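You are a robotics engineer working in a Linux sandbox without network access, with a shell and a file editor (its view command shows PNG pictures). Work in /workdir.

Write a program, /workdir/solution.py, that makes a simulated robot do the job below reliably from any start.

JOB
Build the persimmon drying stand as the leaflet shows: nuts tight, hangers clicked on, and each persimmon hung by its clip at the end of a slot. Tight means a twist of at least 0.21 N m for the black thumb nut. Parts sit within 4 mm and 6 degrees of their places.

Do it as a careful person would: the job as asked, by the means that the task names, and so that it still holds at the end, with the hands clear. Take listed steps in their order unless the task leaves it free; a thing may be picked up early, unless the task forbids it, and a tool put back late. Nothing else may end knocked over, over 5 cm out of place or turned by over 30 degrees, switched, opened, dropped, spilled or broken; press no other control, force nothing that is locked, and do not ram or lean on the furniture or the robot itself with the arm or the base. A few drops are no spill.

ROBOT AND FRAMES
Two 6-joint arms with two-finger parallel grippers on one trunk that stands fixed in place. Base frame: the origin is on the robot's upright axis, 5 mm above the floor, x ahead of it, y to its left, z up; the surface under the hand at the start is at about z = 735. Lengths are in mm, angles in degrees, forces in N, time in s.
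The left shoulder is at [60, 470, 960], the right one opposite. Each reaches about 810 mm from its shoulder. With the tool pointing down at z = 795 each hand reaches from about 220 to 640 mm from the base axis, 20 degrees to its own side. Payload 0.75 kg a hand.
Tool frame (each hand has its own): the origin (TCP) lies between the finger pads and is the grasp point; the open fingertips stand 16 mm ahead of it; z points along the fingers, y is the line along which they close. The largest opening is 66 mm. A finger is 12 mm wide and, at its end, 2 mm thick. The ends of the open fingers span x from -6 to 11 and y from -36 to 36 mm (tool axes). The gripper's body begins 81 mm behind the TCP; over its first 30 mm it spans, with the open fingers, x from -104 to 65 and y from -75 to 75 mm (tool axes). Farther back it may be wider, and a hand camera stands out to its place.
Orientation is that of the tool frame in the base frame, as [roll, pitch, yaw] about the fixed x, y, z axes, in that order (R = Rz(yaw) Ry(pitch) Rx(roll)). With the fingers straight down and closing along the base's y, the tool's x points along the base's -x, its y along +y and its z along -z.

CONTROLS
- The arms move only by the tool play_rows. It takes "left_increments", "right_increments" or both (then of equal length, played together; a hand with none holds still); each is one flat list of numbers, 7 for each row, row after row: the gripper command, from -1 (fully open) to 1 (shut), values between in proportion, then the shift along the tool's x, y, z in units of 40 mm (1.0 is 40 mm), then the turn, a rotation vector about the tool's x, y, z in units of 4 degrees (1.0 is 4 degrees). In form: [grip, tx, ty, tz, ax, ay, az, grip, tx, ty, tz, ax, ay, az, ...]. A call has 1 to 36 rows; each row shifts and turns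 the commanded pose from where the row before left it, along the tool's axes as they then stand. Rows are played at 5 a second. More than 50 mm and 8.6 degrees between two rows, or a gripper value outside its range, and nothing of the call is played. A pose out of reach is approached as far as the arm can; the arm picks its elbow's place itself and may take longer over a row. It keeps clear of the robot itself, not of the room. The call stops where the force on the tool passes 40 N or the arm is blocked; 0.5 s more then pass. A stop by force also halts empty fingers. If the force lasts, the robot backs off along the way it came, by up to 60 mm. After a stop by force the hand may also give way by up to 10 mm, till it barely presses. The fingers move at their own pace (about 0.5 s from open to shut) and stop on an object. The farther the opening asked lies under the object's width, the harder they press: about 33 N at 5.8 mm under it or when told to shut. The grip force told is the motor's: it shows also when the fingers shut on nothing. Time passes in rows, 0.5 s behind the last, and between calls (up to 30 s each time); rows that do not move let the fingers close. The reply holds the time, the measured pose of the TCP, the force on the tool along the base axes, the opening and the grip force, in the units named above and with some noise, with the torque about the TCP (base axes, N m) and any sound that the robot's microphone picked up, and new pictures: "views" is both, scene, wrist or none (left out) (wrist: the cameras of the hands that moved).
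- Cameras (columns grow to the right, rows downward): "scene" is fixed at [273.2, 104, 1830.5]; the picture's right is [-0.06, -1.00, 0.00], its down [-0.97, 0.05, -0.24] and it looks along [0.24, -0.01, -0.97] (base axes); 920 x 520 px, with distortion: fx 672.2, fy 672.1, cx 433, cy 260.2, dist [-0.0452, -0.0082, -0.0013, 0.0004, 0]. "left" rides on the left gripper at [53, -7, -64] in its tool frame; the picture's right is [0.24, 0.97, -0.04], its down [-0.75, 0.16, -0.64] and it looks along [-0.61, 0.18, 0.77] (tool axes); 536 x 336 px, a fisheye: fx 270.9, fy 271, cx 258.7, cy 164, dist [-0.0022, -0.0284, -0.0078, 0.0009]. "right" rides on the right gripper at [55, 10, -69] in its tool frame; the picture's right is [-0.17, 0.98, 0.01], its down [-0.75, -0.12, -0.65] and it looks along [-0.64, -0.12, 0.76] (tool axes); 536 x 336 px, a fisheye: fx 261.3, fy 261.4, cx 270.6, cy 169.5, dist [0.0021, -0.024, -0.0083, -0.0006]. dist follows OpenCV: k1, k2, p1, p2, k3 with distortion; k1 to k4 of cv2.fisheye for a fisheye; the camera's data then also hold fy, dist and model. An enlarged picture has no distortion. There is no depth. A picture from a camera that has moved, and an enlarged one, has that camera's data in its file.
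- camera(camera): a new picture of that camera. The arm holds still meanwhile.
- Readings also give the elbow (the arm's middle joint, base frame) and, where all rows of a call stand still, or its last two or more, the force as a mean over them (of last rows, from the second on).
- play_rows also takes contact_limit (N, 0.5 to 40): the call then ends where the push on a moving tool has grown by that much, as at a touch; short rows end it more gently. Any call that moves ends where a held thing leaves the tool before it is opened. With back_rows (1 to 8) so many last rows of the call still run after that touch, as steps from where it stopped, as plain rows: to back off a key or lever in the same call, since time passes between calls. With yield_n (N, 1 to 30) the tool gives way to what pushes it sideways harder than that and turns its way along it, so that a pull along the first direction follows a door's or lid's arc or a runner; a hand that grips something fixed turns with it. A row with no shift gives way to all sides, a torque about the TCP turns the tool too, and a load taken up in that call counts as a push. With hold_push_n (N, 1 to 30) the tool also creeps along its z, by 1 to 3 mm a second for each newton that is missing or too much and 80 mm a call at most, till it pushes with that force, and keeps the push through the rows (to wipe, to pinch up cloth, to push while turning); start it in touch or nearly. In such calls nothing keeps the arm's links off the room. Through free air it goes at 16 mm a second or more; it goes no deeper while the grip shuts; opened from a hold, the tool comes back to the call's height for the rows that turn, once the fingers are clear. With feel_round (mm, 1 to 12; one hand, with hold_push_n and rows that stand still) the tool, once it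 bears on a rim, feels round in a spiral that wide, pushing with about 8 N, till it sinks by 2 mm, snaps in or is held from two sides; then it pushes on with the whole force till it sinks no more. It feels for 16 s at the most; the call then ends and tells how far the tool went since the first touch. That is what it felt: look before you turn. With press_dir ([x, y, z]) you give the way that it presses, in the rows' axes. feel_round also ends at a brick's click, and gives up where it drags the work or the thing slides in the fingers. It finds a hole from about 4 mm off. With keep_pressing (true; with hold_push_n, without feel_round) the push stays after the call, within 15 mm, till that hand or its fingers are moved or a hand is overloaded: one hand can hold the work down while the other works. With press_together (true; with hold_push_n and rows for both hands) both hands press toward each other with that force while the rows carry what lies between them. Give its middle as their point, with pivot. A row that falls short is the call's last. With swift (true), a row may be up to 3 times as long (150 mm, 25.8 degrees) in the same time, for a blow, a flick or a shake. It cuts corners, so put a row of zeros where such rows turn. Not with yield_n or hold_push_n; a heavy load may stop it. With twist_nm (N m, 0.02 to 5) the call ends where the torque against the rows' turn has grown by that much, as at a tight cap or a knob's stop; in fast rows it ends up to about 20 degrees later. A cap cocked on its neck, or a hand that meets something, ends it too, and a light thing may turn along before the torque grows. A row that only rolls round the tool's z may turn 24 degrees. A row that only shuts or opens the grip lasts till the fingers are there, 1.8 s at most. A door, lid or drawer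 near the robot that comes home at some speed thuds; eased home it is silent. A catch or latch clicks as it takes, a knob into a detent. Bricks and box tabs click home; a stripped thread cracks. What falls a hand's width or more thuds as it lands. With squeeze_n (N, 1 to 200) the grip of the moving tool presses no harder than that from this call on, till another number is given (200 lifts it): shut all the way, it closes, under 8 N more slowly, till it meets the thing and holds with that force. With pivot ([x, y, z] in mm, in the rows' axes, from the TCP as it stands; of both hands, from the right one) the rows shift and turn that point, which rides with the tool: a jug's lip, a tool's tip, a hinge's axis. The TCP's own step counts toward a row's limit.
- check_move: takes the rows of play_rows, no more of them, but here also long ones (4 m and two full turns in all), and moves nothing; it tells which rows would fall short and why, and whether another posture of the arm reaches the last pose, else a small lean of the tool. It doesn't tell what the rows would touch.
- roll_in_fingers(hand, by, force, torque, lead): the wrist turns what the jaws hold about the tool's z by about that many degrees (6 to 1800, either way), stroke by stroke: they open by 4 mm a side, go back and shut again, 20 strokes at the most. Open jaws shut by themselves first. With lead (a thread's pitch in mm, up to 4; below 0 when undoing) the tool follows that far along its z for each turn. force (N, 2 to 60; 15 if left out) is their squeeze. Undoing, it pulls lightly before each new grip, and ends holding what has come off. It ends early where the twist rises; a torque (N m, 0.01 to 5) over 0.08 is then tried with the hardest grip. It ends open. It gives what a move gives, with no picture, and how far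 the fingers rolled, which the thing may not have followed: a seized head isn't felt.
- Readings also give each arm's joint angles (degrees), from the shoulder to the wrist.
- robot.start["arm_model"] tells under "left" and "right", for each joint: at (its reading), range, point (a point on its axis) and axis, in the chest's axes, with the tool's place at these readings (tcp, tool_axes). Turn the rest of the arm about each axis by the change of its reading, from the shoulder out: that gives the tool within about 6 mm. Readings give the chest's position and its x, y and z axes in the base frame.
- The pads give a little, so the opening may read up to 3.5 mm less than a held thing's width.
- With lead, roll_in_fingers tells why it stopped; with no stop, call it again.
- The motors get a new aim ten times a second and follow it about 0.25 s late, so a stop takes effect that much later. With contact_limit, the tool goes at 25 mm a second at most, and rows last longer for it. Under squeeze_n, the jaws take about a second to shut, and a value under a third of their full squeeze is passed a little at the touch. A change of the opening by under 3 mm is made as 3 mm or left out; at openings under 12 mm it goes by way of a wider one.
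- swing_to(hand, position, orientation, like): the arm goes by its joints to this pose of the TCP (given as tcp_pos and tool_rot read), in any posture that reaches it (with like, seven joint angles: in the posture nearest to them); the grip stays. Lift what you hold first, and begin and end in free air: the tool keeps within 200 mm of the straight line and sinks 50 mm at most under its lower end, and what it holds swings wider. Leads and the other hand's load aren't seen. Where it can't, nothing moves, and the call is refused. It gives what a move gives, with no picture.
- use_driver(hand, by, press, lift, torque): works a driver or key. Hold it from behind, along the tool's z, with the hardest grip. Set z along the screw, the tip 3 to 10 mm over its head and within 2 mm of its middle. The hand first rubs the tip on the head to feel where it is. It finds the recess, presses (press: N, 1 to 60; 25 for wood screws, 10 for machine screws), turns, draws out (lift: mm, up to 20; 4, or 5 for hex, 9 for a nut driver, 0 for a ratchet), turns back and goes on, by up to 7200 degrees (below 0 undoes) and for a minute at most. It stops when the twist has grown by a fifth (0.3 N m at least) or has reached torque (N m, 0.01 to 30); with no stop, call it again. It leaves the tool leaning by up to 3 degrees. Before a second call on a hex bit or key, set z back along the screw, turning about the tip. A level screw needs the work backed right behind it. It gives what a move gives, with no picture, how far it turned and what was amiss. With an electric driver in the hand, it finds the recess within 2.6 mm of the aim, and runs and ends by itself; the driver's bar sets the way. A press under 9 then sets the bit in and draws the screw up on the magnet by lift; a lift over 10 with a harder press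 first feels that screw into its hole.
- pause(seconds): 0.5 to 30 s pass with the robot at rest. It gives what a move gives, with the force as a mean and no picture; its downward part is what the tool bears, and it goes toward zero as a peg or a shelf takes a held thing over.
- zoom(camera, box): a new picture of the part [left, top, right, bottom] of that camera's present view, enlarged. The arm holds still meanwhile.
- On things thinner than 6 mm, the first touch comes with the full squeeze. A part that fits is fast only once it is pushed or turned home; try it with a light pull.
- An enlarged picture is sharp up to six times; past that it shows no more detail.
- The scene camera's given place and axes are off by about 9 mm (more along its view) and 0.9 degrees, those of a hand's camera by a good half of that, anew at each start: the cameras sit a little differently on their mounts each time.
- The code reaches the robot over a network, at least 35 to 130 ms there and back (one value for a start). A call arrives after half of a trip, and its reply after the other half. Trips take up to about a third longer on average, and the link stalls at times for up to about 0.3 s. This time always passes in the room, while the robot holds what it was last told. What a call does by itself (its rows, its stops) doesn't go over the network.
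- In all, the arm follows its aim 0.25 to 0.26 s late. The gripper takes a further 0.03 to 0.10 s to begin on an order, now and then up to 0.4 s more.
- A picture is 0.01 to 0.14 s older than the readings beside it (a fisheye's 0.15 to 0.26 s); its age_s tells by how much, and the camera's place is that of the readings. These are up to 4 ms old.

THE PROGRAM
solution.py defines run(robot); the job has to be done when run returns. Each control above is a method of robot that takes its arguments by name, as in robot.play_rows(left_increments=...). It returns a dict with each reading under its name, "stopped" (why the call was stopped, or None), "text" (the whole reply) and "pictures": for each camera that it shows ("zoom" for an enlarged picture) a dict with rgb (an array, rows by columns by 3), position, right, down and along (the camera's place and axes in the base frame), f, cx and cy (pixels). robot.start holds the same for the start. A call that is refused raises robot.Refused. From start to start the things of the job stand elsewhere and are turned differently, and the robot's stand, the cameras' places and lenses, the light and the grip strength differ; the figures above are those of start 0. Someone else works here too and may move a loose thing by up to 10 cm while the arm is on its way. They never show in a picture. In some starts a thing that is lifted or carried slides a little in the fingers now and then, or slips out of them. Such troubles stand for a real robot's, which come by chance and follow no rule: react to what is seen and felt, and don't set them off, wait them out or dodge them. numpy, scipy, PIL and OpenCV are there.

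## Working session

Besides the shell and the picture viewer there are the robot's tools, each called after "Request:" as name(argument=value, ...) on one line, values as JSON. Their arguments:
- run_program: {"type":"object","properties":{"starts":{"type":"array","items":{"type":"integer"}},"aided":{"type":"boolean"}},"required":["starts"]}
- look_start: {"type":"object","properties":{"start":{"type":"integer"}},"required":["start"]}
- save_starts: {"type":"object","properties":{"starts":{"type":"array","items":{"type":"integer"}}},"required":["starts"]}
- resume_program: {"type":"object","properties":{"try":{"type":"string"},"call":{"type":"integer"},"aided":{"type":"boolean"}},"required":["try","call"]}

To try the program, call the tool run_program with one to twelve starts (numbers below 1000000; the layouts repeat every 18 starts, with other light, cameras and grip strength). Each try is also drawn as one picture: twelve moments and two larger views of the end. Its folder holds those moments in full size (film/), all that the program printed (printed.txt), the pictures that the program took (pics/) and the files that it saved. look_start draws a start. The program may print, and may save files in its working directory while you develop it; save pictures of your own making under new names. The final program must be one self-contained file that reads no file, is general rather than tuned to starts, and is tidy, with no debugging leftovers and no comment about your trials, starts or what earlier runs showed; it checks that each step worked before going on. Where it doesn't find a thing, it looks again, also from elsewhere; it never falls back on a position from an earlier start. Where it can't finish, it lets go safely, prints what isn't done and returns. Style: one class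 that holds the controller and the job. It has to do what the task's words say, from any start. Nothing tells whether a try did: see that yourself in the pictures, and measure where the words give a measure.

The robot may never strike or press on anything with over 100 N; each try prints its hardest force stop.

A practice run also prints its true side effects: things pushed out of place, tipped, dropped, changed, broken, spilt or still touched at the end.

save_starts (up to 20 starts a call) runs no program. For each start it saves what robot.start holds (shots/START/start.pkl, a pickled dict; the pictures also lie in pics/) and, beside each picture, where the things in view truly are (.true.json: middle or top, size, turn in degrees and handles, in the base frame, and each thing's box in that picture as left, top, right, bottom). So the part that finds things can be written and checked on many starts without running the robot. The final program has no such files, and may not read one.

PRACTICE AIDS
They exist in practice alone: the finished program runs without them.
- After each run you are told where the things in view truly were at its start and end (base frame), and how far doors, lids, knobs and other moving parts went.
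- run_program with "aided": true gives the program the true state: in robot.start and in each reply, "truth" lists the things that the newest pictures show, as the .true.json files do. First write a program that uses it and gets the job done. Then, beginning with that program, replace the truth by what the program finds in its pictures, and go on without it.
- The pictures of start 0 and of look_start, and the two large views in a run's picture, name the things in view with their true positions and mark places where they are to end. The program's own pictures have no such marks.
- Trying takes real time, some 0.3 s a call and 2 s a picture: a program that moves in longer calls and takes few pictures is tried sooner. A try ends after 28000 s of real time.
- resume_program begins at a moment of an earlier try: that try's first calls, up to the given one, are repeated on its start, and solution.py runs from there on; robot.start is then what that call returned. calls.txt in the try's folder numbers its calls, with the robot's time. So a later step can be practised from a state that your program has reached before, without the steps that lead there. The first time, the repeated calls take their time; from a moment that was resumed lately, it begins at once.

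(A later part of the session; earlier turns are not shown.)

```bash
cd /workdir; cat src/10_geo.py src/40_state.py
```

```text
"""Builds the persimmon drying stand: posts, beam, thumb nuts, hangers and persimmons.

One Kalman filter holds the places of all parts and cameras and the errors of the joint readings. It is fed by
fitting the parts' edges to the pictures. Lengths are in mm, angles in degrees, forces in N.
"""
from contextlib import suppress
from functools import lru_cache
from itertools import product

import cv2
import numpy as np
from scipy.spatial import ConvexHull, KDTree
from scipy.spatial.transform import Rotation

RAD = np.pi / 180
X, Y, UP = np.eye(3)


# ---------------------------------------------------------------------------------------------------- poses

def unit(v):
    v = np.asarray(v, float)
    return v / np.maximum(np.linalg.norm(v, axis=-1, keepdims=True), 1e-12)


def turn(vector):
    """Rotation matrix of a rotation vector."""
    return cv2.Rodrigues(RAD * np.asarray(vector, float))[0]


def turn_of(matrix):
    """Rotation vector of a rotation or a pose."""
    return Rotation.from_matrix(matrix[:3, :3]).as_rotvec(degrees=True)


def pose(position=(0, 0, 0), rotation=None):
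    out = np.eye(4)
    out[:3, 3] = position
    if rotation is not None:
        out[:3, :3] = rotation
    return out


def flat_pose(x, y, z, yaw=0.0):
    return pose((x, y, z), turn(yaw * UP))


def inverse(T):
    return pose(-T[:3, :3].T @ T[:3, 3], T[:3, :3].T)


def carry(T, points):
    return np.asarray(points, float) @ T[:3, :3].T + T[:3, 3]


def shifted(T, shift):
    return pose(shift) @ T


def heading_of(v):
    return np.degrees(np.arctan2(v[1], v[0]))


def yaw_of(T):
    return heading_of(T[:, 0])


def tilt_of(T):
    return np.degrees(np.arccos(np.clip(T[2, 2], -1, 1)))


def wrap(angle, period=360.0):
    return (angle + period / 2) % period - period / 2


def gap(A, B):
    """Distance and angle between two poses."""
    cosine = ((A[:3, :3] * B[:3, :3]).sum() - 1) / 2
    return np.linalg.norm(A[:3, 3] - B[:3, 3]), np.degrees(np.arccos(np.clip(cosine, -1, 1)))


def blend(A, B, t):
    return pose(A[:3, 3] + t * (B[:3, 3] - A[:3, 3]), A[:3, :3] @ turn(t * turn_of(A[:3, :3].T @ B[:3, :3])))


def tool_axes(heading, lean=0.0, bank=0.0):
    """Fingers down and closing across the heading, their tips leaning out along it and banked to its left."""
    return turn(heading * UP) @ turn(bank * X) @ turn((180 - lean) * Y)


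def ramp(value, low, high):
    return np.minimum(np.maximum((value - low) / (high - low), 0), 1)


# ----------------------------------------------------------------------------------------------------- arms

SIDE = {'left': 1, 'right': -1}
OTHER = {'left': 'right', 'right': 'left'}
SHOULDER = {hand: np.array([60.0, 470.0 * side, 960.0]) for hand, side in SIDE.items()}
LINKS = np.array([[0, 0, 0], [59.7, 0, 300], [300, 0, 0], [0, 0, 0], [199.8, 0, 0], [0, 0, 0]])
AXES = np.array([UP, Y, Y, X, Y, X])
ZERO = np.array([0, 0, 90.0, 0, 0, 0])
FLANGE = turn(90 * Y)
LIMITS = np.array([[-150, -60, 24, -95, 7, -168], [150, 68.7, 150, 95, 120, 168]])
STOPS = np.array([[-170, -100, 8, -170, 5, -174], [170, 69.4, 170, 170, 125, 174]])
# How far the command runs ahead of a joint that turns backward or forward against its friction.
SLACK = np.array([[-0.12, -2.7, -0.7, -0.1, -0.2, -0.1], [0.12, -0.25, -0.1, 0.1, 0.2, 0.1]])
STIR = np.array([0.03, 0.15, 0.08, 0.1, 0.1, 0.15])  # the least turn that is worth asking of each joint
REVERSAL = np.array([0.8, 0.9, 0.7, 0.8, 0.8, 0.8])  # the share of the slack that a small step back takes up
STIFFNESS = np.array([2.9, 4.6, 4.0, 1.5, 2.0, 0.5])  # N m per degree


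def chain(hand, q):
    """Tool pose, and each joint's point and axis, at these joint angles."""
    R, p, points, axes = np.eye(3), SHOULDER[hand], [], []
    for angle, axis, link in zip(q - ZERO, AXES, LINKS):
        points.append(p)
        axes.append(R @ axis)
        R = R @ turn(axis * angle)
        p = p + R @ link
    return pose(p, R @ FLANGE), np.array(points), np.array(axes)


def forward(hand, q):
    return chain(hand, q)[0]


def backward(hand, T):
    """Joint angles for tool poses, elbow up and wrist bent down; the arm is stretched toward a pose out of reach."""
    w = T[..., :3, 3] - LINKS[4, 0] * T[..., :3, 2] - SHOULDER[hand]
    upper, fore, d = np.linalg.norm(LINKS[1]), LINKS[2, 0], np.linalg.norm(w, axis=-1)
    crook = np.arctan2(LINKS[1, 0], LINKS[1, 2])
    q1 = np.arctan2(w[..., 1], w[..., 0])
    q2 = np.arccos(w[..., 2] / d) - np.arccos(np.minimum((upper**2 + d * d - fore**2) / (2 * upper * d), 1)) - crook
    q3 = np.arccos(np.clip((d * d - upper**2 - fore**2) / (2 * upper * fore), -1, 1)) + crook
    along = np.stack([np.cos(q1) * np.sin(q2 + q3), np.sin(q1) * np.sin(q2 + q3), np.cos(q2 + q3)], -1)
    across = np.stack([-np.sin(q1), np.cos(q1), 0 * q1], -1)
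    W = np.stack([along, across, np.cross(along, across)], -2) @ T[..., :3, :3] @ FLANGE.T
    return np.degrees(np.stack([q1, q2, q3, np.arctan2(W[..., 1, 0], -W[..., 2, 0]),
                                np.arccos(np.clip(W[..., 0, 0], -1, 1)), np.arctan2(W[..., 0, 1], W[..., 0, 2])], -1))


def levelled(hand, q, up):
    """A posture near by, with the wrist in the same place, in which this direction of the tool points up."""
    T = forward(hand, q)
    axis = np.cross(up, T[2, :3])
    R = turn(np.degrees(np.arctan2(np.linalg.norm(axis), up @ T[2, :3])) * unit(axis))
    return np.clip(backward(hand, T @ pose(LINKS[4, 0] * (R[:, 2] - UP), R)), *STOPS)


def strain(q):
    """How awkward postures are; endless beyond the joints' limits."""
    room = np.minimum(q - LIMITS[0], LIMITS[1] - q)
    return np.where(room > 0, np.exp(-np.abs(room) / [10, 6, 18, 15, 17, 8]), np.inf).sum(-1)


def jacobian(hand, q, point):
    """Shift of a point that rides with the tool, and the tool's turn, for a degree of each joint."""
    _, points, axes = chain(hand, q)
    return np.vstack([RAD * np.cross(axes, point - points).T, axes.T])


def burden(hand, q):
    """The shoulder's sag and friction grow with the arm's reach."""
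    return np.array([1, np.linalg.norm((carry(forward(hand, q), -100 * UP) - SHOULDER[hand])[:2]) / 500, 1, 1, 1, 1])


def give(hand, q, force):
    """How far the command has to lie beyond the joints for the tool to press with a force."""
    return jacobian(hand, q, forward(hand, q)[:3, 3])[:3].T @ force / (1000 * RAD * STIFFNESS)


def read_pose(reply, hand):
    rotation = Rotation.from_euler('xyz', reply[hand + '_tool_rot'], degrees=True)
    return pose(reply[hand + '_tcp_pos'], rotation.as_matrix())


# -------------------------------------------------------------------------------------------------- the job

COUNT = {'sole': 1, 'beam': 1, 'persimmon': 6, 'post': 2, 'block': 1, 'hanger': 3, 'nut': 2}
# The turn about its upright axis after which a part looks the same.
PERIOD = {'sole': 180, 'beam': 180, 'persimmon': 15, 'post': 90, 'block': 180, 'hanger': 180, 'nut': 36}
# How far a part that has fallen may have rolled about its x axis.
ROLLS = {'beam': (90, 180), 'persimmon': (30, 68, 90, 115), 'post': (90,), 'hanger': (90, 114, 180), 'nut': (90, 180)}
# The rolls at which a part stays as it is set down.
RESTS = {'beam': (0, 90, 180), 'persimmon': (0, 90), 'post': (90,), 'hanger': (0, 114, 180), 'nut': (0, 90, 180)}
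STEPS = [('survey',), ('sole',), ('post', -1), ('post', 1), ('beam',),
         ('nut', -1), ('twist', -1), ('nut', 1), ('twist', 1), ('hanger', -1), ('hanger', 0), ('hanger', 1),
         *(('persimmon', notch, end) for end in (1, -1) for notch in (-1, 0, 1)), ('inspection',)]
PATIENCE = 10  # how often one step may fail
TABLE_HEIGHT = 738.0
WORK_AREA = np.array([[195.0, -570.0], [830.0, 570.0]])
FENCE = np.array([(x, y, 0) for x in range(205, 706, 10) for y in range(-600, 601, 10) if x in (205, 705) or abs(y) == 600])
SCENE_DOUBT = [10, 10, 12, 0.9, 0.9, 0.9]
ON_TABLE = np.array([1, 1, 0.02, 0.01, 0.01, 1])
IN_HAND = np.array([0.7, 0.2, 0.7, 0.5, 1.2, 0.5])
SLIP = np.array([4, 0.3, 4, 1.5, 10, 1.5])
JOLT = np.array([7, 7, 0.1, 0.05, 0.05, 4])
HOME = np.array([350.0, 0.0])
DRAG = 9.0  # the pull of each hand with which the sole slides
BEAM_SLIDE = 0.11  # the share of the sole's way by which the beam that rides on it stays behind
STOPOVER = 4.0  # the cost of setting a part down on its way
MAKESHIFT, LAST_RESORT = 5.0, 25.0  # the costs of grips that only serve to bring a part nearer
# Where parts may be pinched: the point, the line along which the fingers close, the width, and a cost.
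GRIPS = {
    'post': [((0, 0, z), axis, 26, cost) for z, cost in ((55, 0), (72, 0.2), (88, 0.5)) for axis in (X, Y)],
    'beam': [((0, 0, 11), Y, 28, 0)],
    'nut': [((0, 0, z), turn(a * UP) @ X, 28.5, cost) for z, cost in ((8.5, 0), (11.5, 1), (6, MAKESHIFT)) for a in range(0, 180, 36)],
    'hanger': [((0, 0, 26.5), X, 26, 0), ((0, 0, 26.5), Y, 16, 0), ((0, 0, 7), X, 36, MAKESHIFT)]
    + [((0, y, 28.5), X, 26, MAKESHIFT) for y in (-5, 0, 5)] + [((x, 0, 15), Y, 28, MAKESHIFT) for x in (-52, -32, 32, 52)],
    'persimmon': [((0, 0, z), turn(a * UP) @ X, width, cost) for a in range(0, 180, 15)
                  for z, width, cost in ((73, 15, 0), (25, 54, LAST_RESORT))],
}
# The points of each part that have to meet what bears it.
KEYS = {'post': [(0, 0, -TENON)], 'beam': [(-SPAN, 0, 0), (SPAN, 0, 0)], 'nut': [(0, 0, 0)],
        'hanger': [(0, -14, 0), (0, 14, 0)], 'persimmon': [(0, 0, HEAD_LOW - 6)]}
PAD = np.array([3.0, 0.0, 12.0])  # the point of the tool with which the fingers pinch
FINGERTIP = np.array([3.0, 0.0, TIP])
CLIP_SQUEEZE, FRUIT_SQUEEZE = 7.0, 4.0
STROKE, LEAD = 324.0, 1.3  # the wrist's turn from grip to grip, and a nut's way for each full turn
TIGHT = 0.37  # N m as read, with the wrist's friction and a margin in it
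GAPE = 16.0  # how much wider than a part the fingers open
BACK_OFF = pose(-50 * UP)
LIFT = 38 * UP
# Views from above all things for the left hand, mirrored for the right: x, y, height, heading, lean, bank.
SURVEY = [(400, 170, 240, -35, 25, 0), (430, 340, 250, -10, 0, 0), (350, 330, 250, 0, 35, 0),
          (370, 20, 230, 0, 15, -28), (400, 200, 240, 55, 0, 0), (440, 260, 230, -30, -25, 0),
          (520, 250, 240, -85, 10, 20), (500, 330, 240, -150, -5, 0)]


def kind_of(name):
    return name.split()[0]


def twins(kind):
    """The turns after which a part looks the same."""
    return np.array([flat_pose(0, 0, 0, yaw) for yaw in range(0, 360, PERIOD[kind])])


@lru_cache
def grips(kind, scale):
    """All ways to hold a part: poses of the tool in its frame, widths and costs."""
    out = []
    for (point, axis, width, cost), sign, lean in product(GRIPS[kind], (-1, 1), range(0, 360, 5)):
        across = sign * axis
        along = -turn(lean * across) @ UP
        R = np.column_stack([np.cross(across, along), across, along])
        tool = pose(scale * np.array(point) - R @ (PAD * UP if kind == 'nut' else PAD), R)
        if distance([(SHAPES[kind], pose(rotation=scale * np.eye(3)))], carry(tool, hull_of(scale * width + 4)), 1) > 0:
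            out.append((tool, scale * width, cost))
    return [np.array(column) for column in zip(*out)]


class StandBuilder:
    """Controller and job. A step that does not work out raises RuntimeError, and is tried again from a fresh look."""

    def __init__(self, robot):
        self.robot, self.reply = robot, robot.start
        self.lenses = robot.start['pictures']
        self.random = np.random.default_rng(0)
        self.joints = {hand: backward(hand, read_pose(robot.start, hand)) for hand in SIDE}
        self.aim = dict(self.joints)
        self.slack = {hand: SLACK.copy() for hand in SIDE}
        self.sense = {hand: np.zeros(6, int) for hand in SIDE}  # 1 for the joints that last turned forward
        self.jaws = {hand: -1.0 for hand in SIDE}
        self.bias = {hand: np.zeros(6) for hand in SIDE}
        self.last_view = {hand: forward(hand, self.joints[hand]) for hand in SIDE}
        self.scale = 1.0
        self.way_out = {hand: 60 * UP for hand in SIDE}
        self.fitted = {}  # the steps that are done, each with its part
        self.last_seen = {}
        self.fumbles = 0  # how often things have gone wrong since the last grasp
        self.setbacks, self.whim = 0, np.eye(3)  # how often the present step has failed, and the orientation now liked
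        self.clicked = False
        self.parts = [kind if n == 1 else f'{kind} {i + 1}' for kind, n in COUNT.items() for i in range(n)]
        frames = ['table', 'scene camera', *self.parts]
        frames += [hand + piece for hand in SIDE for piece in ('', ' shoulder', ' camera', ' joints')]
        self.slot = {name: slice(6 * i + 1, 6 * i + 7) for i, name in enumerate(frames)}
        self.covariance = 1e-6 * np.eye(6 * len(frames) + 1)
        self.corrections = np.zeros(len(self.covariance))
        self.parent, self.local = {}, {}
        self.put('table', None, flat_pose(0, 0, TABLE_HEIGHT))
        self.put('scene camera', None, camera_pose(self.lenses['scene']))
        for hand in SIDE:
            self.put(hand + ' shoulder', None, pose(SHOULDER[hand]))
            self.put(hand + ' camera', hand, inverse(read_pose(robot.start, hand)) @ camera_pose(self.lenses[hand]))
        self.doubt_everything()

    # ---- what is known: a tree of frames, each with six entries in the filter's state; entry 0 is the kit's scale

    def put(self, name, parent, local, spread=0.0):
        """Sets a frame anew, at a pose in its parent."""
        self.parent[name], self.local[name] = parent, local
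        self.covariance[self.slot[name]] = self.covariance[:, self.slot[name]] = 0
        self.doubt(name, np.maximum(spread, 1e-3))

    def doubt(self, name, spread):
        """A frame may have shifted and turned by about that much, in its parent's axes; a held part turns at the pads."""
        T = self.local.get(name, np.eye(4))
        effect = np.kron(np.eye(2), T[:3, :3].T)
        if name in self.parts and self.parent[name] in SIDE:
            effect[:3, 3:] = RAD * np.cross(carry(inverse(T), PAD), T[:3, :3]).T
        self.covariance[self.slot[name], self.slot[name]] += effect @ np.diag(np.ones(6) * spread)**2 @ effect.T

    def doubt_everything(self):
        """Keeps all estimates, but trusts them no more than at the outset; the parts may be off all together."""
        self.covariance = 1e-6 * np.eye(len(self.covariance))
        self.covariance[0, 0] = 0.05**2
        self.doubt('table', [0, 0, 8, 0.05, 0.05, 0])
        self.doubt('scene camera', SCENE_DOUBT)
        for hand in SIDE:
            self.put(hand, hand + ' shoulder', np.eye(4))
            self.doubt(hand + ' shoulder', [5, 4, 3, 0.5, 0.5, 0])
            self.doubt(hand + ' joints', [0.9, 0.6, 0.8, 2.5, 2.5, 3])
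            self.doubt(hand + ' camera', [5, 5, 5, 0.5, 0.5, 0.5])
        together = np.zeros((len(self.covariance), 2))
        for name in self.known():
            self.doubt(name, 9 * ON_TABLE + (kind_of(name) == 'post'))
            together[self.slot[name]][:3] = 30 * self.local[name][:2, :3].T
        self.covariance += together @ together.T

    def forget(self, name):
        self.last_seen[name] = self.where(name)
        del self.parent[name]

    def known(self, kind=None):
        return [name for name in self.parts if self.root(name) in self.parent and kind in (None, kind_of(name))]

    def root(self, name):
        """The part that lies on the table or in a hand and bears this one."""
        return self.root(self.parent[name]) if self.parent.get(name) in self.parts else name

    def remember(self):
        return dict(self.parent), dict(self.local), dict(self.bias), self.scale, self.corrections, self.covariance.copy()

    def recall(self, memory):
        self.parent, self.local, self.bias = (dict(table) for table in memory[:3])
        self.scale, self.corrections, self.covariance = memory[3], memory[4], memory[5].copy()

    def correct(self, change):
        self.scale += change[0]
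        self.corrections = self.corrections + change
        for name in self.local:
            step = change[self.slot[name]]
            self.local[name] = self.local[name] @ pose(step[:3], turn(step[3:]))
        for hand in SIDE:
            self.bias[hand] = self.bias[hand] + change[self.slot[hand + ' joints']]

    def drift(self, joints):
        """What the joints' biases don't explain of a hand's place changes as the hand moves."""
        for hand in SIDE:
            now = forward(hand, joints[hand])
            shift, angle = gap(now, self.last_view[hand])
            kept = np.exp(-shift / 200 - angle / 60)
            self.last_view[hand], self.local[hand] = now, blend(np.eye(4), self.local[hand], kept)
            self.covariance[self.slot[hand]] *= kept
            self.covariance[:, self.slot[hand]] *= kept
            self.doubt(hand, np.sqrt(1 - kept**2) * np.repeat([0.6, 0.15], 3) + np.repeat([0.06, 0.04], 3))

    def where(self, name, joints=None):
        if name in SIDE:
            return self.mounting(name) @ forward(name, (joints or self.joints)[name] + self.bias[name]) @ self.local[name]
        if name not in self.parent:
            raise RuntimeError(f'the {name} has not been found')
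        return self.where(self.parent[name], joints) @ self.local[name] if self.parent[name] else self.local[name]

    def mounting(self, hand):
        return self.local[hand + ' shoulder'] @ pose(-SHOULDER[hand])

    def angles(self, hand, T):
        """The joint readings at which a hand truly has this pose."""
        return backward(hand, inverse(self.mounting(hand)) @ T @ inverse(self.local[hand])) - self.bias[hand]

    def twists(self, name, joints):
        """How a frame moves for each entry of the state: shift at the base's origin, and turn in radians."""
        out = self.twists(self.parent[name], joints) if self.parent[name] else np.zeros((6, len(self.covariance)))
        if name in SIDE:
            _, points, axes = chain(name, joints[name] + self.bias[name])
            out[:, self.slot[name + ' joints']] = RAD * np.vstack([np.cross(points, axes).T, axes.T])
        T = self.where(name, joints)
        R = T[:3, :3]
        out[:, self.slot[name]] = np.block([[R, RAD * np.cross(T[:3, 3], R.T).T], [0 * R, RAD * R]])
        return out

    def sized(self, T):
        return pose(T[:3, 3], self.scale * T[:3, :3])

    def point(self, name, nominal):
        """Where points of a part's nominal shape are."""
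        return carry(self.sized(self.where(name)), nominal)

    def bodies(self, names, moment=None):
        """The solids of parts and hands with their placements, now or at the moment of a picture."""
        out = []
        for name in names:
            T = self.where(name, moment and moment['joints'])
            if name in SIDE:
                opening = moment['openings'][name] if moment else self.opening(name)
                out += [(FINGERS[s], T @ pose(s * opening / 2 * Y)) for s in FINGERS]
            else:
                out.append((SHAPES[kind_of(name)], self.sized(T)))
        return out

    def scenery(self, picture):
        """All that may hide something in a picture, in its camera's frame."""
        joints, bodies = picture['joints'], [*self.bodies([*self.known(), *SIDE], picture), PLINTH]
        for hand in SIDE:
            bodies.append((PALM if picture['camera'] == hand + ' camera' else PALM + BRACKET, self.where(hand, joints)))
            points = carry(self.mounting(hand), chain(hand, joints[hand] + self.bias[hand])[1])
            for a, b in zip(points[1:3], points[2:4]):
                across = 85 * unit(np.cross(b - a, UP))
                bodies.append((LIMB, pose(a, np.column_stack([across, np.cross(unit(b - a), across), b - a]))))
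        view = self.view(picture)
        return [(solids, view @ T) for solids, T in bodies]
```

```bash
cd /workdir; cat src/50_seeing.py
```

```text
    # ---- seeing

    def snap(self, camera, points, margin=10.0):
        """An enlarged picture of these points, in a list that is empty if they are out of view."""
        lens = self.lenses[camera]
        size = np.array(lens['rgb'].shape[1::-1])
        points = carry(inverse(self.where(camera + ' camera')), np.atleast_2d(points))
        points = points[in_view(lens, points) & (unit(points)[:, 2] > 0.7)]
        if not len(points):
            return []
        pixels = project(lens, points)
        border = np.clip(margin * lens['f'] / np.linalg.norm(points, axis=1, keepdims=True), 12, 45)
        low, high = (pixels - border).min(0), (pixels + border).max(0)
        grow = np.maximum(size[1] / 5 - (high - low), 0) / 2
        corners = [int(v) for v in (*np.maximum(low - grow, 0), *np.minimum(high + grow, size - 1))]
        picture = dict(self.robot.zoom(camera=camera, box=corners)['pictures']['zoom'])
        picture.update(camera=camera + ' camera', joints=dict(self.joints),
                       openings={hand: self.opening(hand) for hand in SIDE},
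                       light=max(np.percentile(picture['rgb'][::4, ::4].max(-1), 80), 90))
        self.drift(self.joints)
        return [picture]

    def measure(self, names, picture, root, within, shrink):
        """Yields the marks of each body: how the whitened state moves them, the edges near them and their weights."""
        joints, scenery = picture['joints'], self.scenery(picture)
        camera, sway = self.where(picture['camera'], joints), self.twists(picture['camera'], joints)
        for name in names:
            for solids, T in self.bodies([name], picture):
                marks = outline(picture, solids, inverse(camera) @ T, scenery, most=100 + 200 // len(names))
                points, count = marks['points'], len(marks['points'])
                if count < 12:
                    continue
                depth, density = points[:, 2:], picture['f'] / points[:, 2]
                slope = np.column_stack([marks['across'], -(marks['across'] * points[:, :2] / depth).sum(1)])
                slope, points = density[:, None] * slope @ camera[:3, :3].T, carry(camera, points)
                slopes = np.hstack([slope, np.cross(points, slope)]) @ (self.twists(name, joints) - sway)
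                slopes[:, 0] = (slope * (points - T[:3, 3])).sum(1) / self.scale * (name not in SIDE)
                slopes = slopes @ root
                faceted = (marks['sides'] == ORANGE).any(1) & (marks['sides'] != WHITE).all(1)
                noise = np.maximum(0.7, (0.2 if name in SIDE else 0.35 + 0.45 * faceted) * density)
                span = np.percentile(np.minimum(3 * np.linalg.norm(slopes, axis=1), within * density), 80)
                span = max(min(span, 130) * shrink, 4 * np.median(noise))
                where, strength = edges_near(picture, marks, span)
                yield dict(slopes=slopes, where=where, strength=strength, weight=np.full(count, min(0.3, 25 / count)),
                           wide=np.maximum(span / 3, noise), narrow=np.maximum(span / 12 * (shrink > 0), noise),
                           border=marks['sides'][:, 0] != marks['sides'][:, 1])

    def fit(self, names, pictures, within=80.0, least=0.5, head_start=0.0):
        """Fits the edges of parts or fingers to pictures, and updates the filter if they fit. Gives how well, or 0."""
        memory = self.remember()
        root = np.linalg.cholesky(self.covariance + 1e-10 * np.eye(len(self.covariance)))
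        moved = head_start / np.diag(root)
        for shrink in (1, 0.35, 0.12, 0) if within > 5 else (1, 0.4, 0):
            found = [m for picture in pictures for m in self.measure(names, picture, root, within, shrink)]
            if not found:
                self.recall(memory)
                return 0
            m = {key: np.concatenate([one[key] for one in found]) for key in found[0]}
            effect = m['slopes'] * (np.sqrt(m['weight']) / m['narrow'])[:, None]
            sizes, axes = np.linalg.eigh(effect.T @ effect)
            axes = axes[:, sizes >= min(0.003, sizes[-1])]
            starts = self.random.normal(size=(30 if shrink == 1 and within > 5 else 1, axes.shape[1]))
            starts[0] = moved @ axes
            state, information, met = match_edges(m['slopes'] @ axes, m['where'] + (m['slopes'] @ moved)[:, None],
                                                  m['strength'], m['weight'], m['wide'], m['narrow'], starts)
            self.correct(root @ (axes @ state - moved))
            moved = axes @ state
        weight = m['weight'] * np.where(m['border'], 1, 0.2)
        quality = met @ weight / (weight.sum() + 0.5)
        if quality < least or moved @ moved > 30 + len(state):
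            self.recall(memory)
            return 0
        gained = root @ axes
        self.covariance -= gained @ (np.eye(len(state)) - np.linalg.inv(information)) @ gained.T
        self.covariance = (self.covariance + self.covariance.T) / 2
        return quality

    def follow(self, name, pictures):
        """Fits a part that most likely is where it was, but may have slid. Gives how well, or 0."""
        memory, root = self.remember(), self.root(name)
        still = self.fit([name], pictures, least=0.45)
        if still > 0.86:
            return still
        kept = self.remember()
        self.recall(memory)
        self.doubt(root, SLIP if self.parent[root] in SIDE else JOLT)
        moved = self.fit([name], pictures, least=max(still + 0.06, 0.6))
        if not moved:
            self.recall(kept)
        return moved or still

    def view(self, picture):
        """From the base frame to that of a picture's camera."""
        return inverse(self.where(picture['camera'], picture['joints']))

    def in_sight(self, name, picture):
        """Whether most of a part would show in a picture."""
        T = self.view(picture) @ self.sized(self.where(name))
        points = carry(T, some_of(SKINS[kind_of(name)], 80))
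        own, first = (cast(bodies, unit(points))[0] for bodies in ([(SHAPES[kind_of(name)], T)], self.scenery(picture)))
        return np.mean(in_view(picture, points) & (first > np.minimum(own, np.linalg.norm(points, axis=1)) - 3)) > 0.6

    def coloured(self, kind, pictures, points):
        """Which points have a kind's colour in the pictures, and for each picture which of the points it shows."""
        views = [(picture, carry(self.view(picture), points)) for picture in pictures]
        shown = np.array([in_view(*view) for view in views])
        like = np.array([likeness(picture, colours_at(picture, project(picture, there)[None], 2)[0], SHAPES[kind][0]['material'])
                         for picture, there in views])
        likely = (shown * like).sum(0) > 0.25 * shown.sum(0)
        for row, (picture, there) in zip(shown, views):
            row &= likely
            row[row] = cast(self.scenery(picture), unit(there[row]))[0] > np.linalg.norm(there[row], axis=1)
        return (shown * like).sum(0) > 0.6 * shown.sum(0), shown

    def candidates(self, kind, pictures, area, attitudes):
        """Poses within an area of the table at which a kind's outline shows in the pictures, the likeliest first."""
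        solids, extent = SHAPES[kind], np.ptp(SKINS[kind], axis=0)
        views, found = [self.view(picture) for picture in pictures], []
        for attitude in attitudes:
            reach = max(3.0, 0.04 * (np.abs(attitude[:2, :3]) @ extent).max())
            base = self.sized(self.where('table') @ attitude)
            grid = np.array(list(product(*(np.arange(a, b, 1.7 * reach) for a, b in area.T), [0.0])))
            core = carry(base, solids[0]['middle'])
            if attitude is not attitudes[0] and carry(attitude, self.scale * SKINS[kind])[:, 2].min() > 10:
                on_sole = np.abs(carry(inverse(self.where('sole')), grid + core)) < self.scale * SKINS['sole'].max(0)
                grid = grid[on_sole[:, :2].all(1)]
            if not len(grid):
                continue
            coloured, shown = self.coloured(kind, pictures, grid + core)
            grid, shown = grid[coloured], shown[:, coloured]
            tiles, period = np.floor(grid / (20 * reach)), PERIOD[kind] if tilt_of(attitude) < 1 else 360
            for tile in np.unique(tiles, axis=0):
                spots, shows = grid[(tiles == tile).all(1)], shown[:, (tiles == tile).all(1)]
                middle = spots.mean(0)
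                worth = [row.mean()**2 * picture['f'] / np.linalg.norm(carry(view, middle + core))
                         for row, picture, view in zip(shows, pictures, views)]
                for yaw in range(0, period, 9 if extent.max() > 100 else 18):
                    turned = flat_pose(0, 0, 0, yaw) @ base
                    score, count = np.zeros(len(spots)), 20
                    for i in np.argsort(worth)[-min(4, np.count_nonzero(worth)):]:
                        picture, view = pictures[i], views[i]
                        marks = outline(picture, solids, view @ shifted(turned, middle), most=70)
                        border = (marks['sides'] == AIR).any(1)
                        if border.sum() < 8:
                            continue
                        there = marks['points'][border, None] + (spots - middle) @ view[:3, :3].T
                        step = reach * picture['f'] / there[..., 2].mean()
                        pixels, across = project(picture, there), step * marks['across'][border, None]
                        before, after = (colours_at(picture, pixels + s * across, step / 2) for s in (-1, 1))
                        seen = in_view(picture, there) & shows[i]
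                        score += (seen * contrast(before, after)**3 * fitness(picture, before, after, marks['sides'][border])).sum(0)
                        count += seen.sum(0)
                    score /= count
                    found += [(score[i], flat_pose(*spots[i], yaw) @ attitude) for i in np.argsort(-score)[:8]]
        found.sort(key=lambda item: -item[0])
        chosen = []
        for score, T in found:
            if score > 0.25 and len(chosen) < 30 * len(attitudes) and all(
                    gap(T, other)[0] > 12 or abs(tilt_of(T) - tilt_of(other)) > 1 for other in chosen):
                chosen.append(T)
        return [T for T in chosen if self.is_vacant(kind, self.where('table') @ T)]

    def resting(self, kind, roll, height=0.0):
        """The pose of a part that lies at a height over the origin, rolled about its x axis."""
        R = turn(roll * X)
        middle, low = R @ SHAPES[kind][0]['middle'], (SKINS[kind] @ R[2]).min()
        return pose(self.scale * np.array([*-middle[:2], height - low]), R)

    def search(self, names, pictures, area=WORK_AREA, guesses=(), fallen=False):
        """Looks in the pictures for parts of one kind, laid out or fallen on the table or the stand. Tells if it found all."""
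        kind, names, rated = kind_of(names[0]), list(names), []
        attitudes, length = [flat_pose(0, 0, self.scale * SOLE_TOP * (kind == 'post'))], np.ptp(SKINS[kind][:, 0])
        spreads = [(ON_TABLE * max(4.0, 0.03 * length), 0)]
        if fallen and kind in ROLLS:
            heights = (0, SOLE_TOP, STAND_TOP)[:1 + len(self.known('sole')) * (1 + (('beam',) in self.fitted))]
            attitudes += [self.resting(kind, *how) for how in product((0, *ROLLS[kind]), heights)][1:]
            spreads.append((np.array([5, 5, 6, 9, 9, 6]), 0.05))

        def rate(starts):
            for start, (spread, handicap) in product(starts, spreads):
                memory = self.remember()
                self.put(names[0], 'table', start, spread)
                if quality := self.fit(names[:1], pictures, least=0.5 + handicap):
                    found = self.local[names[0]]
                    rated.append((quality - handicap - 0.06 * (kind == 'beam' and tilt_of(found) > 45), found, spread))
                self.recall(memory)
            rated.sort(key=lambda item: -item[0])

        rate([inverse(self.where('table')) @ T for T in guesses if self.is_vacant(kind, T)])
        rate(self.candidates(kind, pictures, area, attitudes)[:3 + 2 * len(names) + len(attitudes)])
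        if fallen and rated:
            spot = flat_pose(*carry(self.sized(rated[0][1]), SHAPES[kind][0]['middle'])[:2], 0, yaw_of(rated[0][1]))
            rate([spot @ pose(slide * length * X) @ upright for slide in (-0.08, 0, 0.08) for upright in attitudes[:2]])
        for _, T, spread in rated:
            place = self.where('table') @ T
            borne = self.room(self.obstacles(), carry(self.sized(place), SKINS[kind])) < 7
            if names and borne and self.is_vacant(kind, place):
                self.put(names[0], 'table', T, spread)
                if self.fit(names[:1], pictures):
                    names.pop(0)
                else:
                    del self.parent[names[0]]
        return not names

    def is_vacant(self, kind, T):
        """Whether a part could be at a pose for the others that are known; only the posts reach into their block."""
        core = SHAPES[kind][0]['middle']
        others = [name for name in self.known() if {kind, kind_of(name)} != {'post', 'block'}]
        return distance(self.bodies(others), carry(self.sized(T), core + 0.6 * (SKINS[kind] - core))) > 0

    def overview(self):
        """Pictures of the whole work area by the scene camera."""
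        xs, ys = np.linspace(*WORK_AREA[:, 0], 3), np.linspace(*WORK_AREA[:, 1], 4)
        areas = [WORK_AREA] + [np.array([xs[i:i + 2], ys[j:j + 2]]).T for i, j in product(range(2), range(3))]
        return [picture for area in areas
                for picture in self.snap('scene', list(product(*np.linspace(*area, 9).T, [TABLE_HEIGHT])), 50)]

    def survey(self):
        """Finds all parts, and calibrates cameras and arms on them."""
        for hand in SIDE:
            self.anchor(hand)
            self.swing(hand, [self.parking(hand)])
        overview, pictures = self.overview(), []
        self.put('scene camera', None, self.local['scene camera'], [1, 1, 1, 0.1, 0.1, 0.1])
        self.put('table', None, self.local['table'])
        self.search_missing(overview)
        self.doubt_everything()
        for hand, side in SIDE.items():
            for i, (x, y, height, heading, lean, bank) in enumerate(SURVEY):
                view = pose((x, side * y, TABLE_HEIGHT + height), tool_axes(side * heading, lean, side * bank))
                self.swing(hand, [backward(hand, view)])
                if i < 2:
                    pictures += self.snap(hand, carry(self.where(hand), [(0, -33, 8), (0, 33, 8)]), 20)
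                    self.fit([hand], pictures[-1:])
                pictures += self.snap(hand, list(product(*np.linspace(*WORK_AREA, 20).T, [TABLE_HEIGHT])))
                self.fit(self.known(), pictures[-1:])
            self.swing(hand, [self.parking(hand)])
        self.fit(self.known(), overview[:1], least=0.3)
        self.sort_out(overview + pictures)
        self.fitted['survey',] = None
        self.refresh()

    def search_missing(self, pictures):
        for kind in COUNT:
            missing = [name for name in self.parts if kind_of(name) == kind and name not in self.parent]
            seats = [self.seat(block, x, 0, SOLE_TOP) for block in self.known('block') for x in (-32, 32) if kind == 'post']
            if missing:
                self.search(missing, pictures, guesses=seats)

    def sort_out(self, pictures):
        """Fits everything afresh to all pictures at once, and replaces the finds that they don't bear out."""
        self.doubt_everything()
        head_start = self.corrections.copy()
        for name in [*self.parts, *SIDE]:
            head_start[self.slot[name]] = 0
        self.fit([*self.known(), *SIDE], pictures, within=5, head_start=head_start)
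        self.covariance *= 4
        for name in self.known():
            memory = self.remember()
            confirmed = self.fit([name], pictures, within=3)
            self.recall(memory)
            if not confirmed:
                self.forget(name)
        self.search_missing(pictures)

    def refresh(self):
        """Sees whether all loose things still are where they were, and finds again those that are not."""
        hands = [hand for hand in SIDE if not self.load(hand)]
        for hand in hands:
            self.park(hand)
        pictures = self.overview()
        for name in self.parts:
            loose = name in self.known() and self.parent[name] not in SIDE and (name == 'sole' or name not in self.fitted.values())
            if loose and self.in_sight(name, pictures[0]) and not self.follow(name, pictures):
                self.forget(name)
            if name not in self.parent:
                self.find(name, pictures, hands)

    def find(self, name, overview, hands):
        """Looks for a lost part from close by, first under where it was last, and then all over the table."""
        last = self.last_seen.get(name, flat_pose(*HOME, TABLE_HEIGHT))
        guesses = [shifted(last, -fall * UP) for fall in range(0, 60, 12) if last[2, 3] - fall > TABLE_HEIGHT + 10]
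        sweep = sorted(product((290, 480, 650), range(-440, 441, 220)), key=lambda xy: np.linalg.norm(xy - last[:2, 3]))
        for spot in np.array([last[:2, 3], *sweep]) + self.random.uniform(-25, 25, 2):
            area, pictures = np.clip([spot - 125, spot + 125], *WORK_AREA), []
            points = np.array(list(product(*np.linspace(*area, 5).T, [TABLE_HEIGHT + 30])))
            for hand in sorted(hands, key=lambda hand: -SIDE[hand] * spot[1]):
                if self.watch(hand, points, 60.0, self.random.uniform(15, 45)):
                    pictures += self.snap(hand, np.vstack([points, carry(last, SKINS[kind_of(name)])]), 40)
            pictures += [picture for picture in overview if in_view(picture, carry(self.view(picture), points)).mean() > 0.3]
            if self.search([name], pictures, area, guesses, fallen=True):
                self.face(name, yaw_of(last))
                return
            guesses = []
```

```bash
cd /workdir; cat src/60_moving.py
```

```text
    # ---- moving

    def opening(self, hand):
        return self.reply[hand + '_opening']

    def note(self, reply):
        self.reply = reply
        self.clicked |= any(sound in str(reply.get('heard')) for sound in ('snap', 'click'))
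        self.joints = {hand: backward(hand, read_pose(reply, hand)) for hand in SIDE}

    def play(self, aims, swiftest=8.3, **options):
        """Commands a list of joint angles for each given hand, one for each row."""
        paths = {hand: [forward(hand, self.aim[hand])] for hand in aims}
        for row in zip(*aims.values()):
            steps = [(path, path[-1], forward(hand, q)) for (hand, path), q in zip(paths.items(), row)]
            count = 1 + int(max(max(np.divide(gap(A, B), (48, swiftest))) for _, A, B in steps))
            for path, A, B in steps:
                path += [blend(A, B, (i + 1) / count) for i in range(count)]
        rows = {hand: [[self.jaws[hand], *D[:3, 3] / 40, *turn_of(D) / 4] for D in np.linalg.solve(path[:-1], path[1:])]
                for hand, path in paths.items()}
        for first in range(0, max(map(len, rows.values())), 36):
            self.note(self.robot.play_rows(**options, **{hand + '_increments': np.ravel(rows[hand][first:first + 36]).tolist()
                                                         for hand in aims}))
            if self.reply['stopped']:
                self.aim.update({hand: self.joints[hand] for hand in aims})
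                raise RuntimeError(f"the arm was stopped: {self.reply['stopped']}")
        self.aim.update({hand: aims[hand][-1] for hand in aims})

    def anchor(self, hand):
        """Rows count from the last command; this makes it a known one, at which the arm rests."""
        aim = self.joints[hand] + self.slack[hand].mean(0) * burden(hand, self.joints[hand])
        T = forward(hand, aim)
        orientation = Rotation.from_matrix(T[:3, :3]).as_euler('xyz', degrees=True).tolist()
        with suppress(self.robot.Refused):
            self.note(self.robot.swing_to(hand=hand, position=T[:3, 3].tolist(), orientation=orientation,
                                          like=self.reply[hand + '_joint angles']))
            self.aim[hand] = aim

    def lag(self, hand, q):
        return np.choose(self.sense[hand], self.slack[hand]) * burden(hand, q)

    def learn(self, hand, moved):
        """Notes how far the joints that have just moved freely stay behind their command."""
        q = self.joints[hand]
        error = (self.aim[hand] - q - self.lag(hand, q)) / burden(hand, q)
        self.slack[hand][self.sense[hand], range(6)] += moved * np.clip(error, -1, 1) * [0.1, 0.35, 0.15, 0.05, 0.05, 0.05]

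    def lead(self, hand, path):
        """Commands that take the joints along a path in spite of their friction; each catches up before it turns back."""
        turns = np.asarray(path) - self.joints[hand]
        first = turns[(np.abs(turns) > STIR).argmax(0), range(6)]
        self.sense[hand] = np.where(np.abs(first) > STIR, first > 0, self.sense[hand])
        q, behind = self.joints[hand], 0
        aims = [q + self.lag(hand, q)]
        for following in path:
            moving = (np.abs(following - q) > STIR + behind) | ((following > q) == self.sense[hand])
            behind = 0.45 * (behind + moving * np.abs(following - q))
            self.sense[hand], q = np.where(moving, following > q, self.sense[hand]), np.where(moving, following, q)
            aims.append(q + self.lag(hand, q))
        return aims

    def swing(self, hand, stations, pace=34.0):
        """Goes by the joints through stations, starting and ending softly, and comes to rest."""
        stations = np.array([self.joints[hand], *stations])
        fine = np.concatenate([stations[:1]] + [np.linspace(a, b, 2 + int(np.abs(b - a).max() / 4))[1:]
                                                for a, b in zip(stations, stations[1:])])
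        poses = [forward(hand, q) for q in fine]
        rows = np.cumsum([0] + [max(np.divide(gap(A, B), (pace, pace / 5.5))) + 1e-6 for A, B in zip(poses, poses[1:])])
        count = int(rows[-1]) + 4
        speed = np.minimum(np.minimum(np.arange(count) + 0.5, count - 0.5 - np.arange(count)) / 3, 1)
        progress = np.cumsum(speed) / speed.sum() * rows[-1]
        aims = self.lead(hand, np.column_stack([np.interp(progress, rows, angles) for angles in fine.T]))
        self.play({hand: aims + aims[-1:] * 2})
        self.learn(hand, np.abs(aims[-1] - aims[-4]) > 3 * STIR)

    def parking(self, hand):
        return backward(hand, pose((150, 260 * SIDE[hand], TABLE_HEIGHT + 290), tool_axes(-65 * SIDE[hand])))

    def glide(self, hand, T, pace=14.0):
        """Goes straight to a pose."""
        stations = [self.angles(hand, blend(self.where(hand), T, t)) for t in (0.25, 0.5, 0.75, 1)]
        self.swing(hand, np.clip(stations, *STOPS), pace)

    def miss(self, hand, T, keys):
        """How far points that ride with the hand are from where a pose of the hand would put them."""
        return carry(T, keys) - carry(self.where(hand), keys)

    def nudge(self, hand, T, keys):
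        """One small step toward a pose, caring most for some points of the tool and sparing the sticky shoulder."""
        q, care = self.joints[hand], np.array([1, 1, 0.6]) / np.sqrt(len(keys))
        slopes = [jacobian(hand, q, point) for point in carry(forward(hand, q), keys)]
        rows = [care[:, None] * J[:3] for J in slopes] + [0.5 * slopes[0][3:]]
        errors = [*(care * self.miss(hand, T, keys)), 0.5 * turn_of(T @ inverse(self.where(hand))), np.zeros(6)]
        for reluctance in (0.5, 50):
            damping = np.diag([0.3, reluctance, 0.3, 0.1, 0.1, 0.1])
            step = 0.85 * np.linalg.lstsq(np.vstack(rows + [damping]), np.concatenate(errors), rcond=None)[0]
            if (step[1] > 0) == self.sense[hand][1] or abs(step[1]) > 0.35:
                break
        lag = self.lag(hand, q)
        self.sense[hand] = np.where(np.abs(step) > STIR, step > 0, self.sense[hand])
        self.play({hand: [self.aim[hand] + step + REVERSAL * (self.lag(hand, q) - lag)]})
        self.learn(hand, (self.joints[hand] - q) * (2 * self.sense[hand] - 1) > STIR)

    def settle(self, hand, T, keys=(PAD,), tolerance=1.0):
        for _ in range(8):
            if np.linalg.norm(self.miss(hand, T, keys), axis=1).max() < tolerance:
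                return
            self.nudge(hand, T, keys)

    def creep(self, hand, T, keys, back=UP, tolerance=0.7):
        """Comes to a pose from one side in small steps, starting over from a little way back till it arrives in line."""
        for attempt in range(30):
            miss = self.miss(hand, T, keys)
            left = -(miss @ back).mean()
            if left < 0.8 and np.linalg.norm(np.cross(miss, back), axis=1).max() < tolerance * (1 + attempt / 20):
                return
            self.nudge(hand, shifted(T, (5 if left < -0.8 else left - np.clip(left / 2, 0.5, 4)) * back), keys)

    def push(self, hand, T, most, wiggle=0.0, least=0.0, deepest=4.0):
        """Sinks to a pose, pressing harder while it is held up, with a force between least and most at the end.

        Gives how far above the pose it stops.
        """
        self.sense[hand] = (self.angles(hand, shifted(T, -UP)) > self.angles(hand, T)).astype(int)
        lag = np.where([0, 1, 1, 0, 1, 0], self.lag(hand, self.joints[hand]), self.slack[hand].mean(0))
        self.clicked = False
        force, step, left = 0.0, 2.5, self.where(hand)[2, 3] - T[2, 3]
        for _ in range(40):
            height, q = left, self.angles(hand, shifted(T, max(left - step, min(left - 1.5, -1)) * UP))
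            shakes = [turn(a * UP) @ X * wiggle for a in range(0, 360, 60) if wiggle and force > 4 and left > 2]
            self.play({hand: [q + lag + give(hand, q, shake - force * UP) for shake in (*shakes, 0)]})
            left = self.where(hand)[2, 3] - T[2, 3]
            stalled = height - left < 0.5
            if left < -deepest or self.clicked or stalled and force >= (least if left < 1.5 else most):
                break
            force = min(force + 3, most) if stalled else max(force - 2 * max(height - left - step, 0), 0)
            step = np.clip(1.5 * (height - left), 2, 5)
        self.play({hand: [self.joints[hand] + lag]})
        return left

    def roll(self, hand, angle, pace=15.0):
        """Turns the wrist alone. Gives the twist with which the tool then bears on what it holds."""
        aims = self.aim[hand] + np.outer(np.linspace(0, angle, int(abs(angle) / pace) + 2)[1:], np.eye(6)[5])
        self.sense[hand][5] = angle > 0
        self.play({hand: aims}, swiftest=24)
        return self.reply[hand + '_wrist_torque'][2]

    def set_jaws(self, hand, opening, squeeze=200):
        self.jaws[hand] = float(np.clip(1 - opening / 33, -1, 1))
        self.play({hand: [self.aim[hand]] * 3}, squeeze_n=squeeze)

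    def load(self, hand):
        return next((name for name in self.known() if self.parent[name] == hand), None)

    def obstacles(self, without=(), hand=None):
        """The solids in a hand's way: the robot's plinth, the parts and the other hand."""
        bodies = [PLINTH, *self.bodies([name for name in self.known() if name not in without])]
        return bodies + (self.bodies([OTHER[hand]]) + [(PALM + BRACKET, self.where(OTHER[hand]))] if hand else [])

    def room(self, obstacles, points, far=30.0):
        return min(distance(obstacles, points, far), points[:, 2].min() - self.where('table')[2, 3])

    def raised(self, hand, q, height):
        """The posture with the hand at least that high over the table, drawn in if the arm is too short."""
        T = forward(hand, q)
        T[2, 3] = max(T[2, 3], TABLE_HEIGHT + height)
        wrist = T[:3, 3] - LINKS[4, 0] * T[:3, 2] - SHOULDER[hand]
        T[:2, 3] -= max(np.linalg.norm(wrist[:2]) - np.sqrt(598**2 - wrist[2]**2), 0) * unit(wrist[:2])
        return np.clip(backward(hand, T), *LIMITS)

    def travel(self, hand, goal):
        """Goes to a posture on the lowest of some arched ways that keeps clear of everything, with its load level."""
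        load, start = self.load(hand), self.joints[hand]
        points, obstacles = hull_of(self.opening(hand)), self.obstacles([load], hand)
        if load:
            points = np.concatenate([points, carry(self.sized(self.local[load]), SKINS[kind_of(load)])])

        def room_at(q):
            return self.room(obstacles, carry(self.where(hand, {hand: q}), points))

        ends = [(forward(hand, q), room_at(q)) for q in (start, goal)]
        lowest = 150 * (gap(ends[0][0], ends[1][0])[0] > 80)
        best, chosen = -np.inf, None
        for first, second in sorted(product((lowest, 210, 280, 340), repeat=2), key=sum):
            stations = [start, self.raised(hand, start, first), self.raised(hand, goal, second), goal]
            way = [q for a, b in zip(stations, stations[1:]) for q in np.linspace(a, b, 2 + int(np.abs(b - a).max() / 2.5))[1:]]
            if load:
                way = [levelled(hand, q, up) for q, up in zip(way, np.linspace(*(T[2, :3] for T, _ in ends), len(way)))]
            spare = np.inf
            for q in way:
                wanted = min(25, *(room - 1 + 0.15 * gap(forward(hand, q), T)[0] for T, room in ends))
                spare = min(spare, room_at(q) - wanted)
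                if spare < best:
                    break
            if spare > best:
                best, chosen = spare, way
            if best > 0:
                break
        self.swing(hand, chosen, 26.0 if load else 36.0)

    def park(self, hand):
        if gap(forward(hand, self.joints[hand]), forward(hand, self.parking(hand)))[0] > 25:
            self.travel(hand, self.parking(hand))
```

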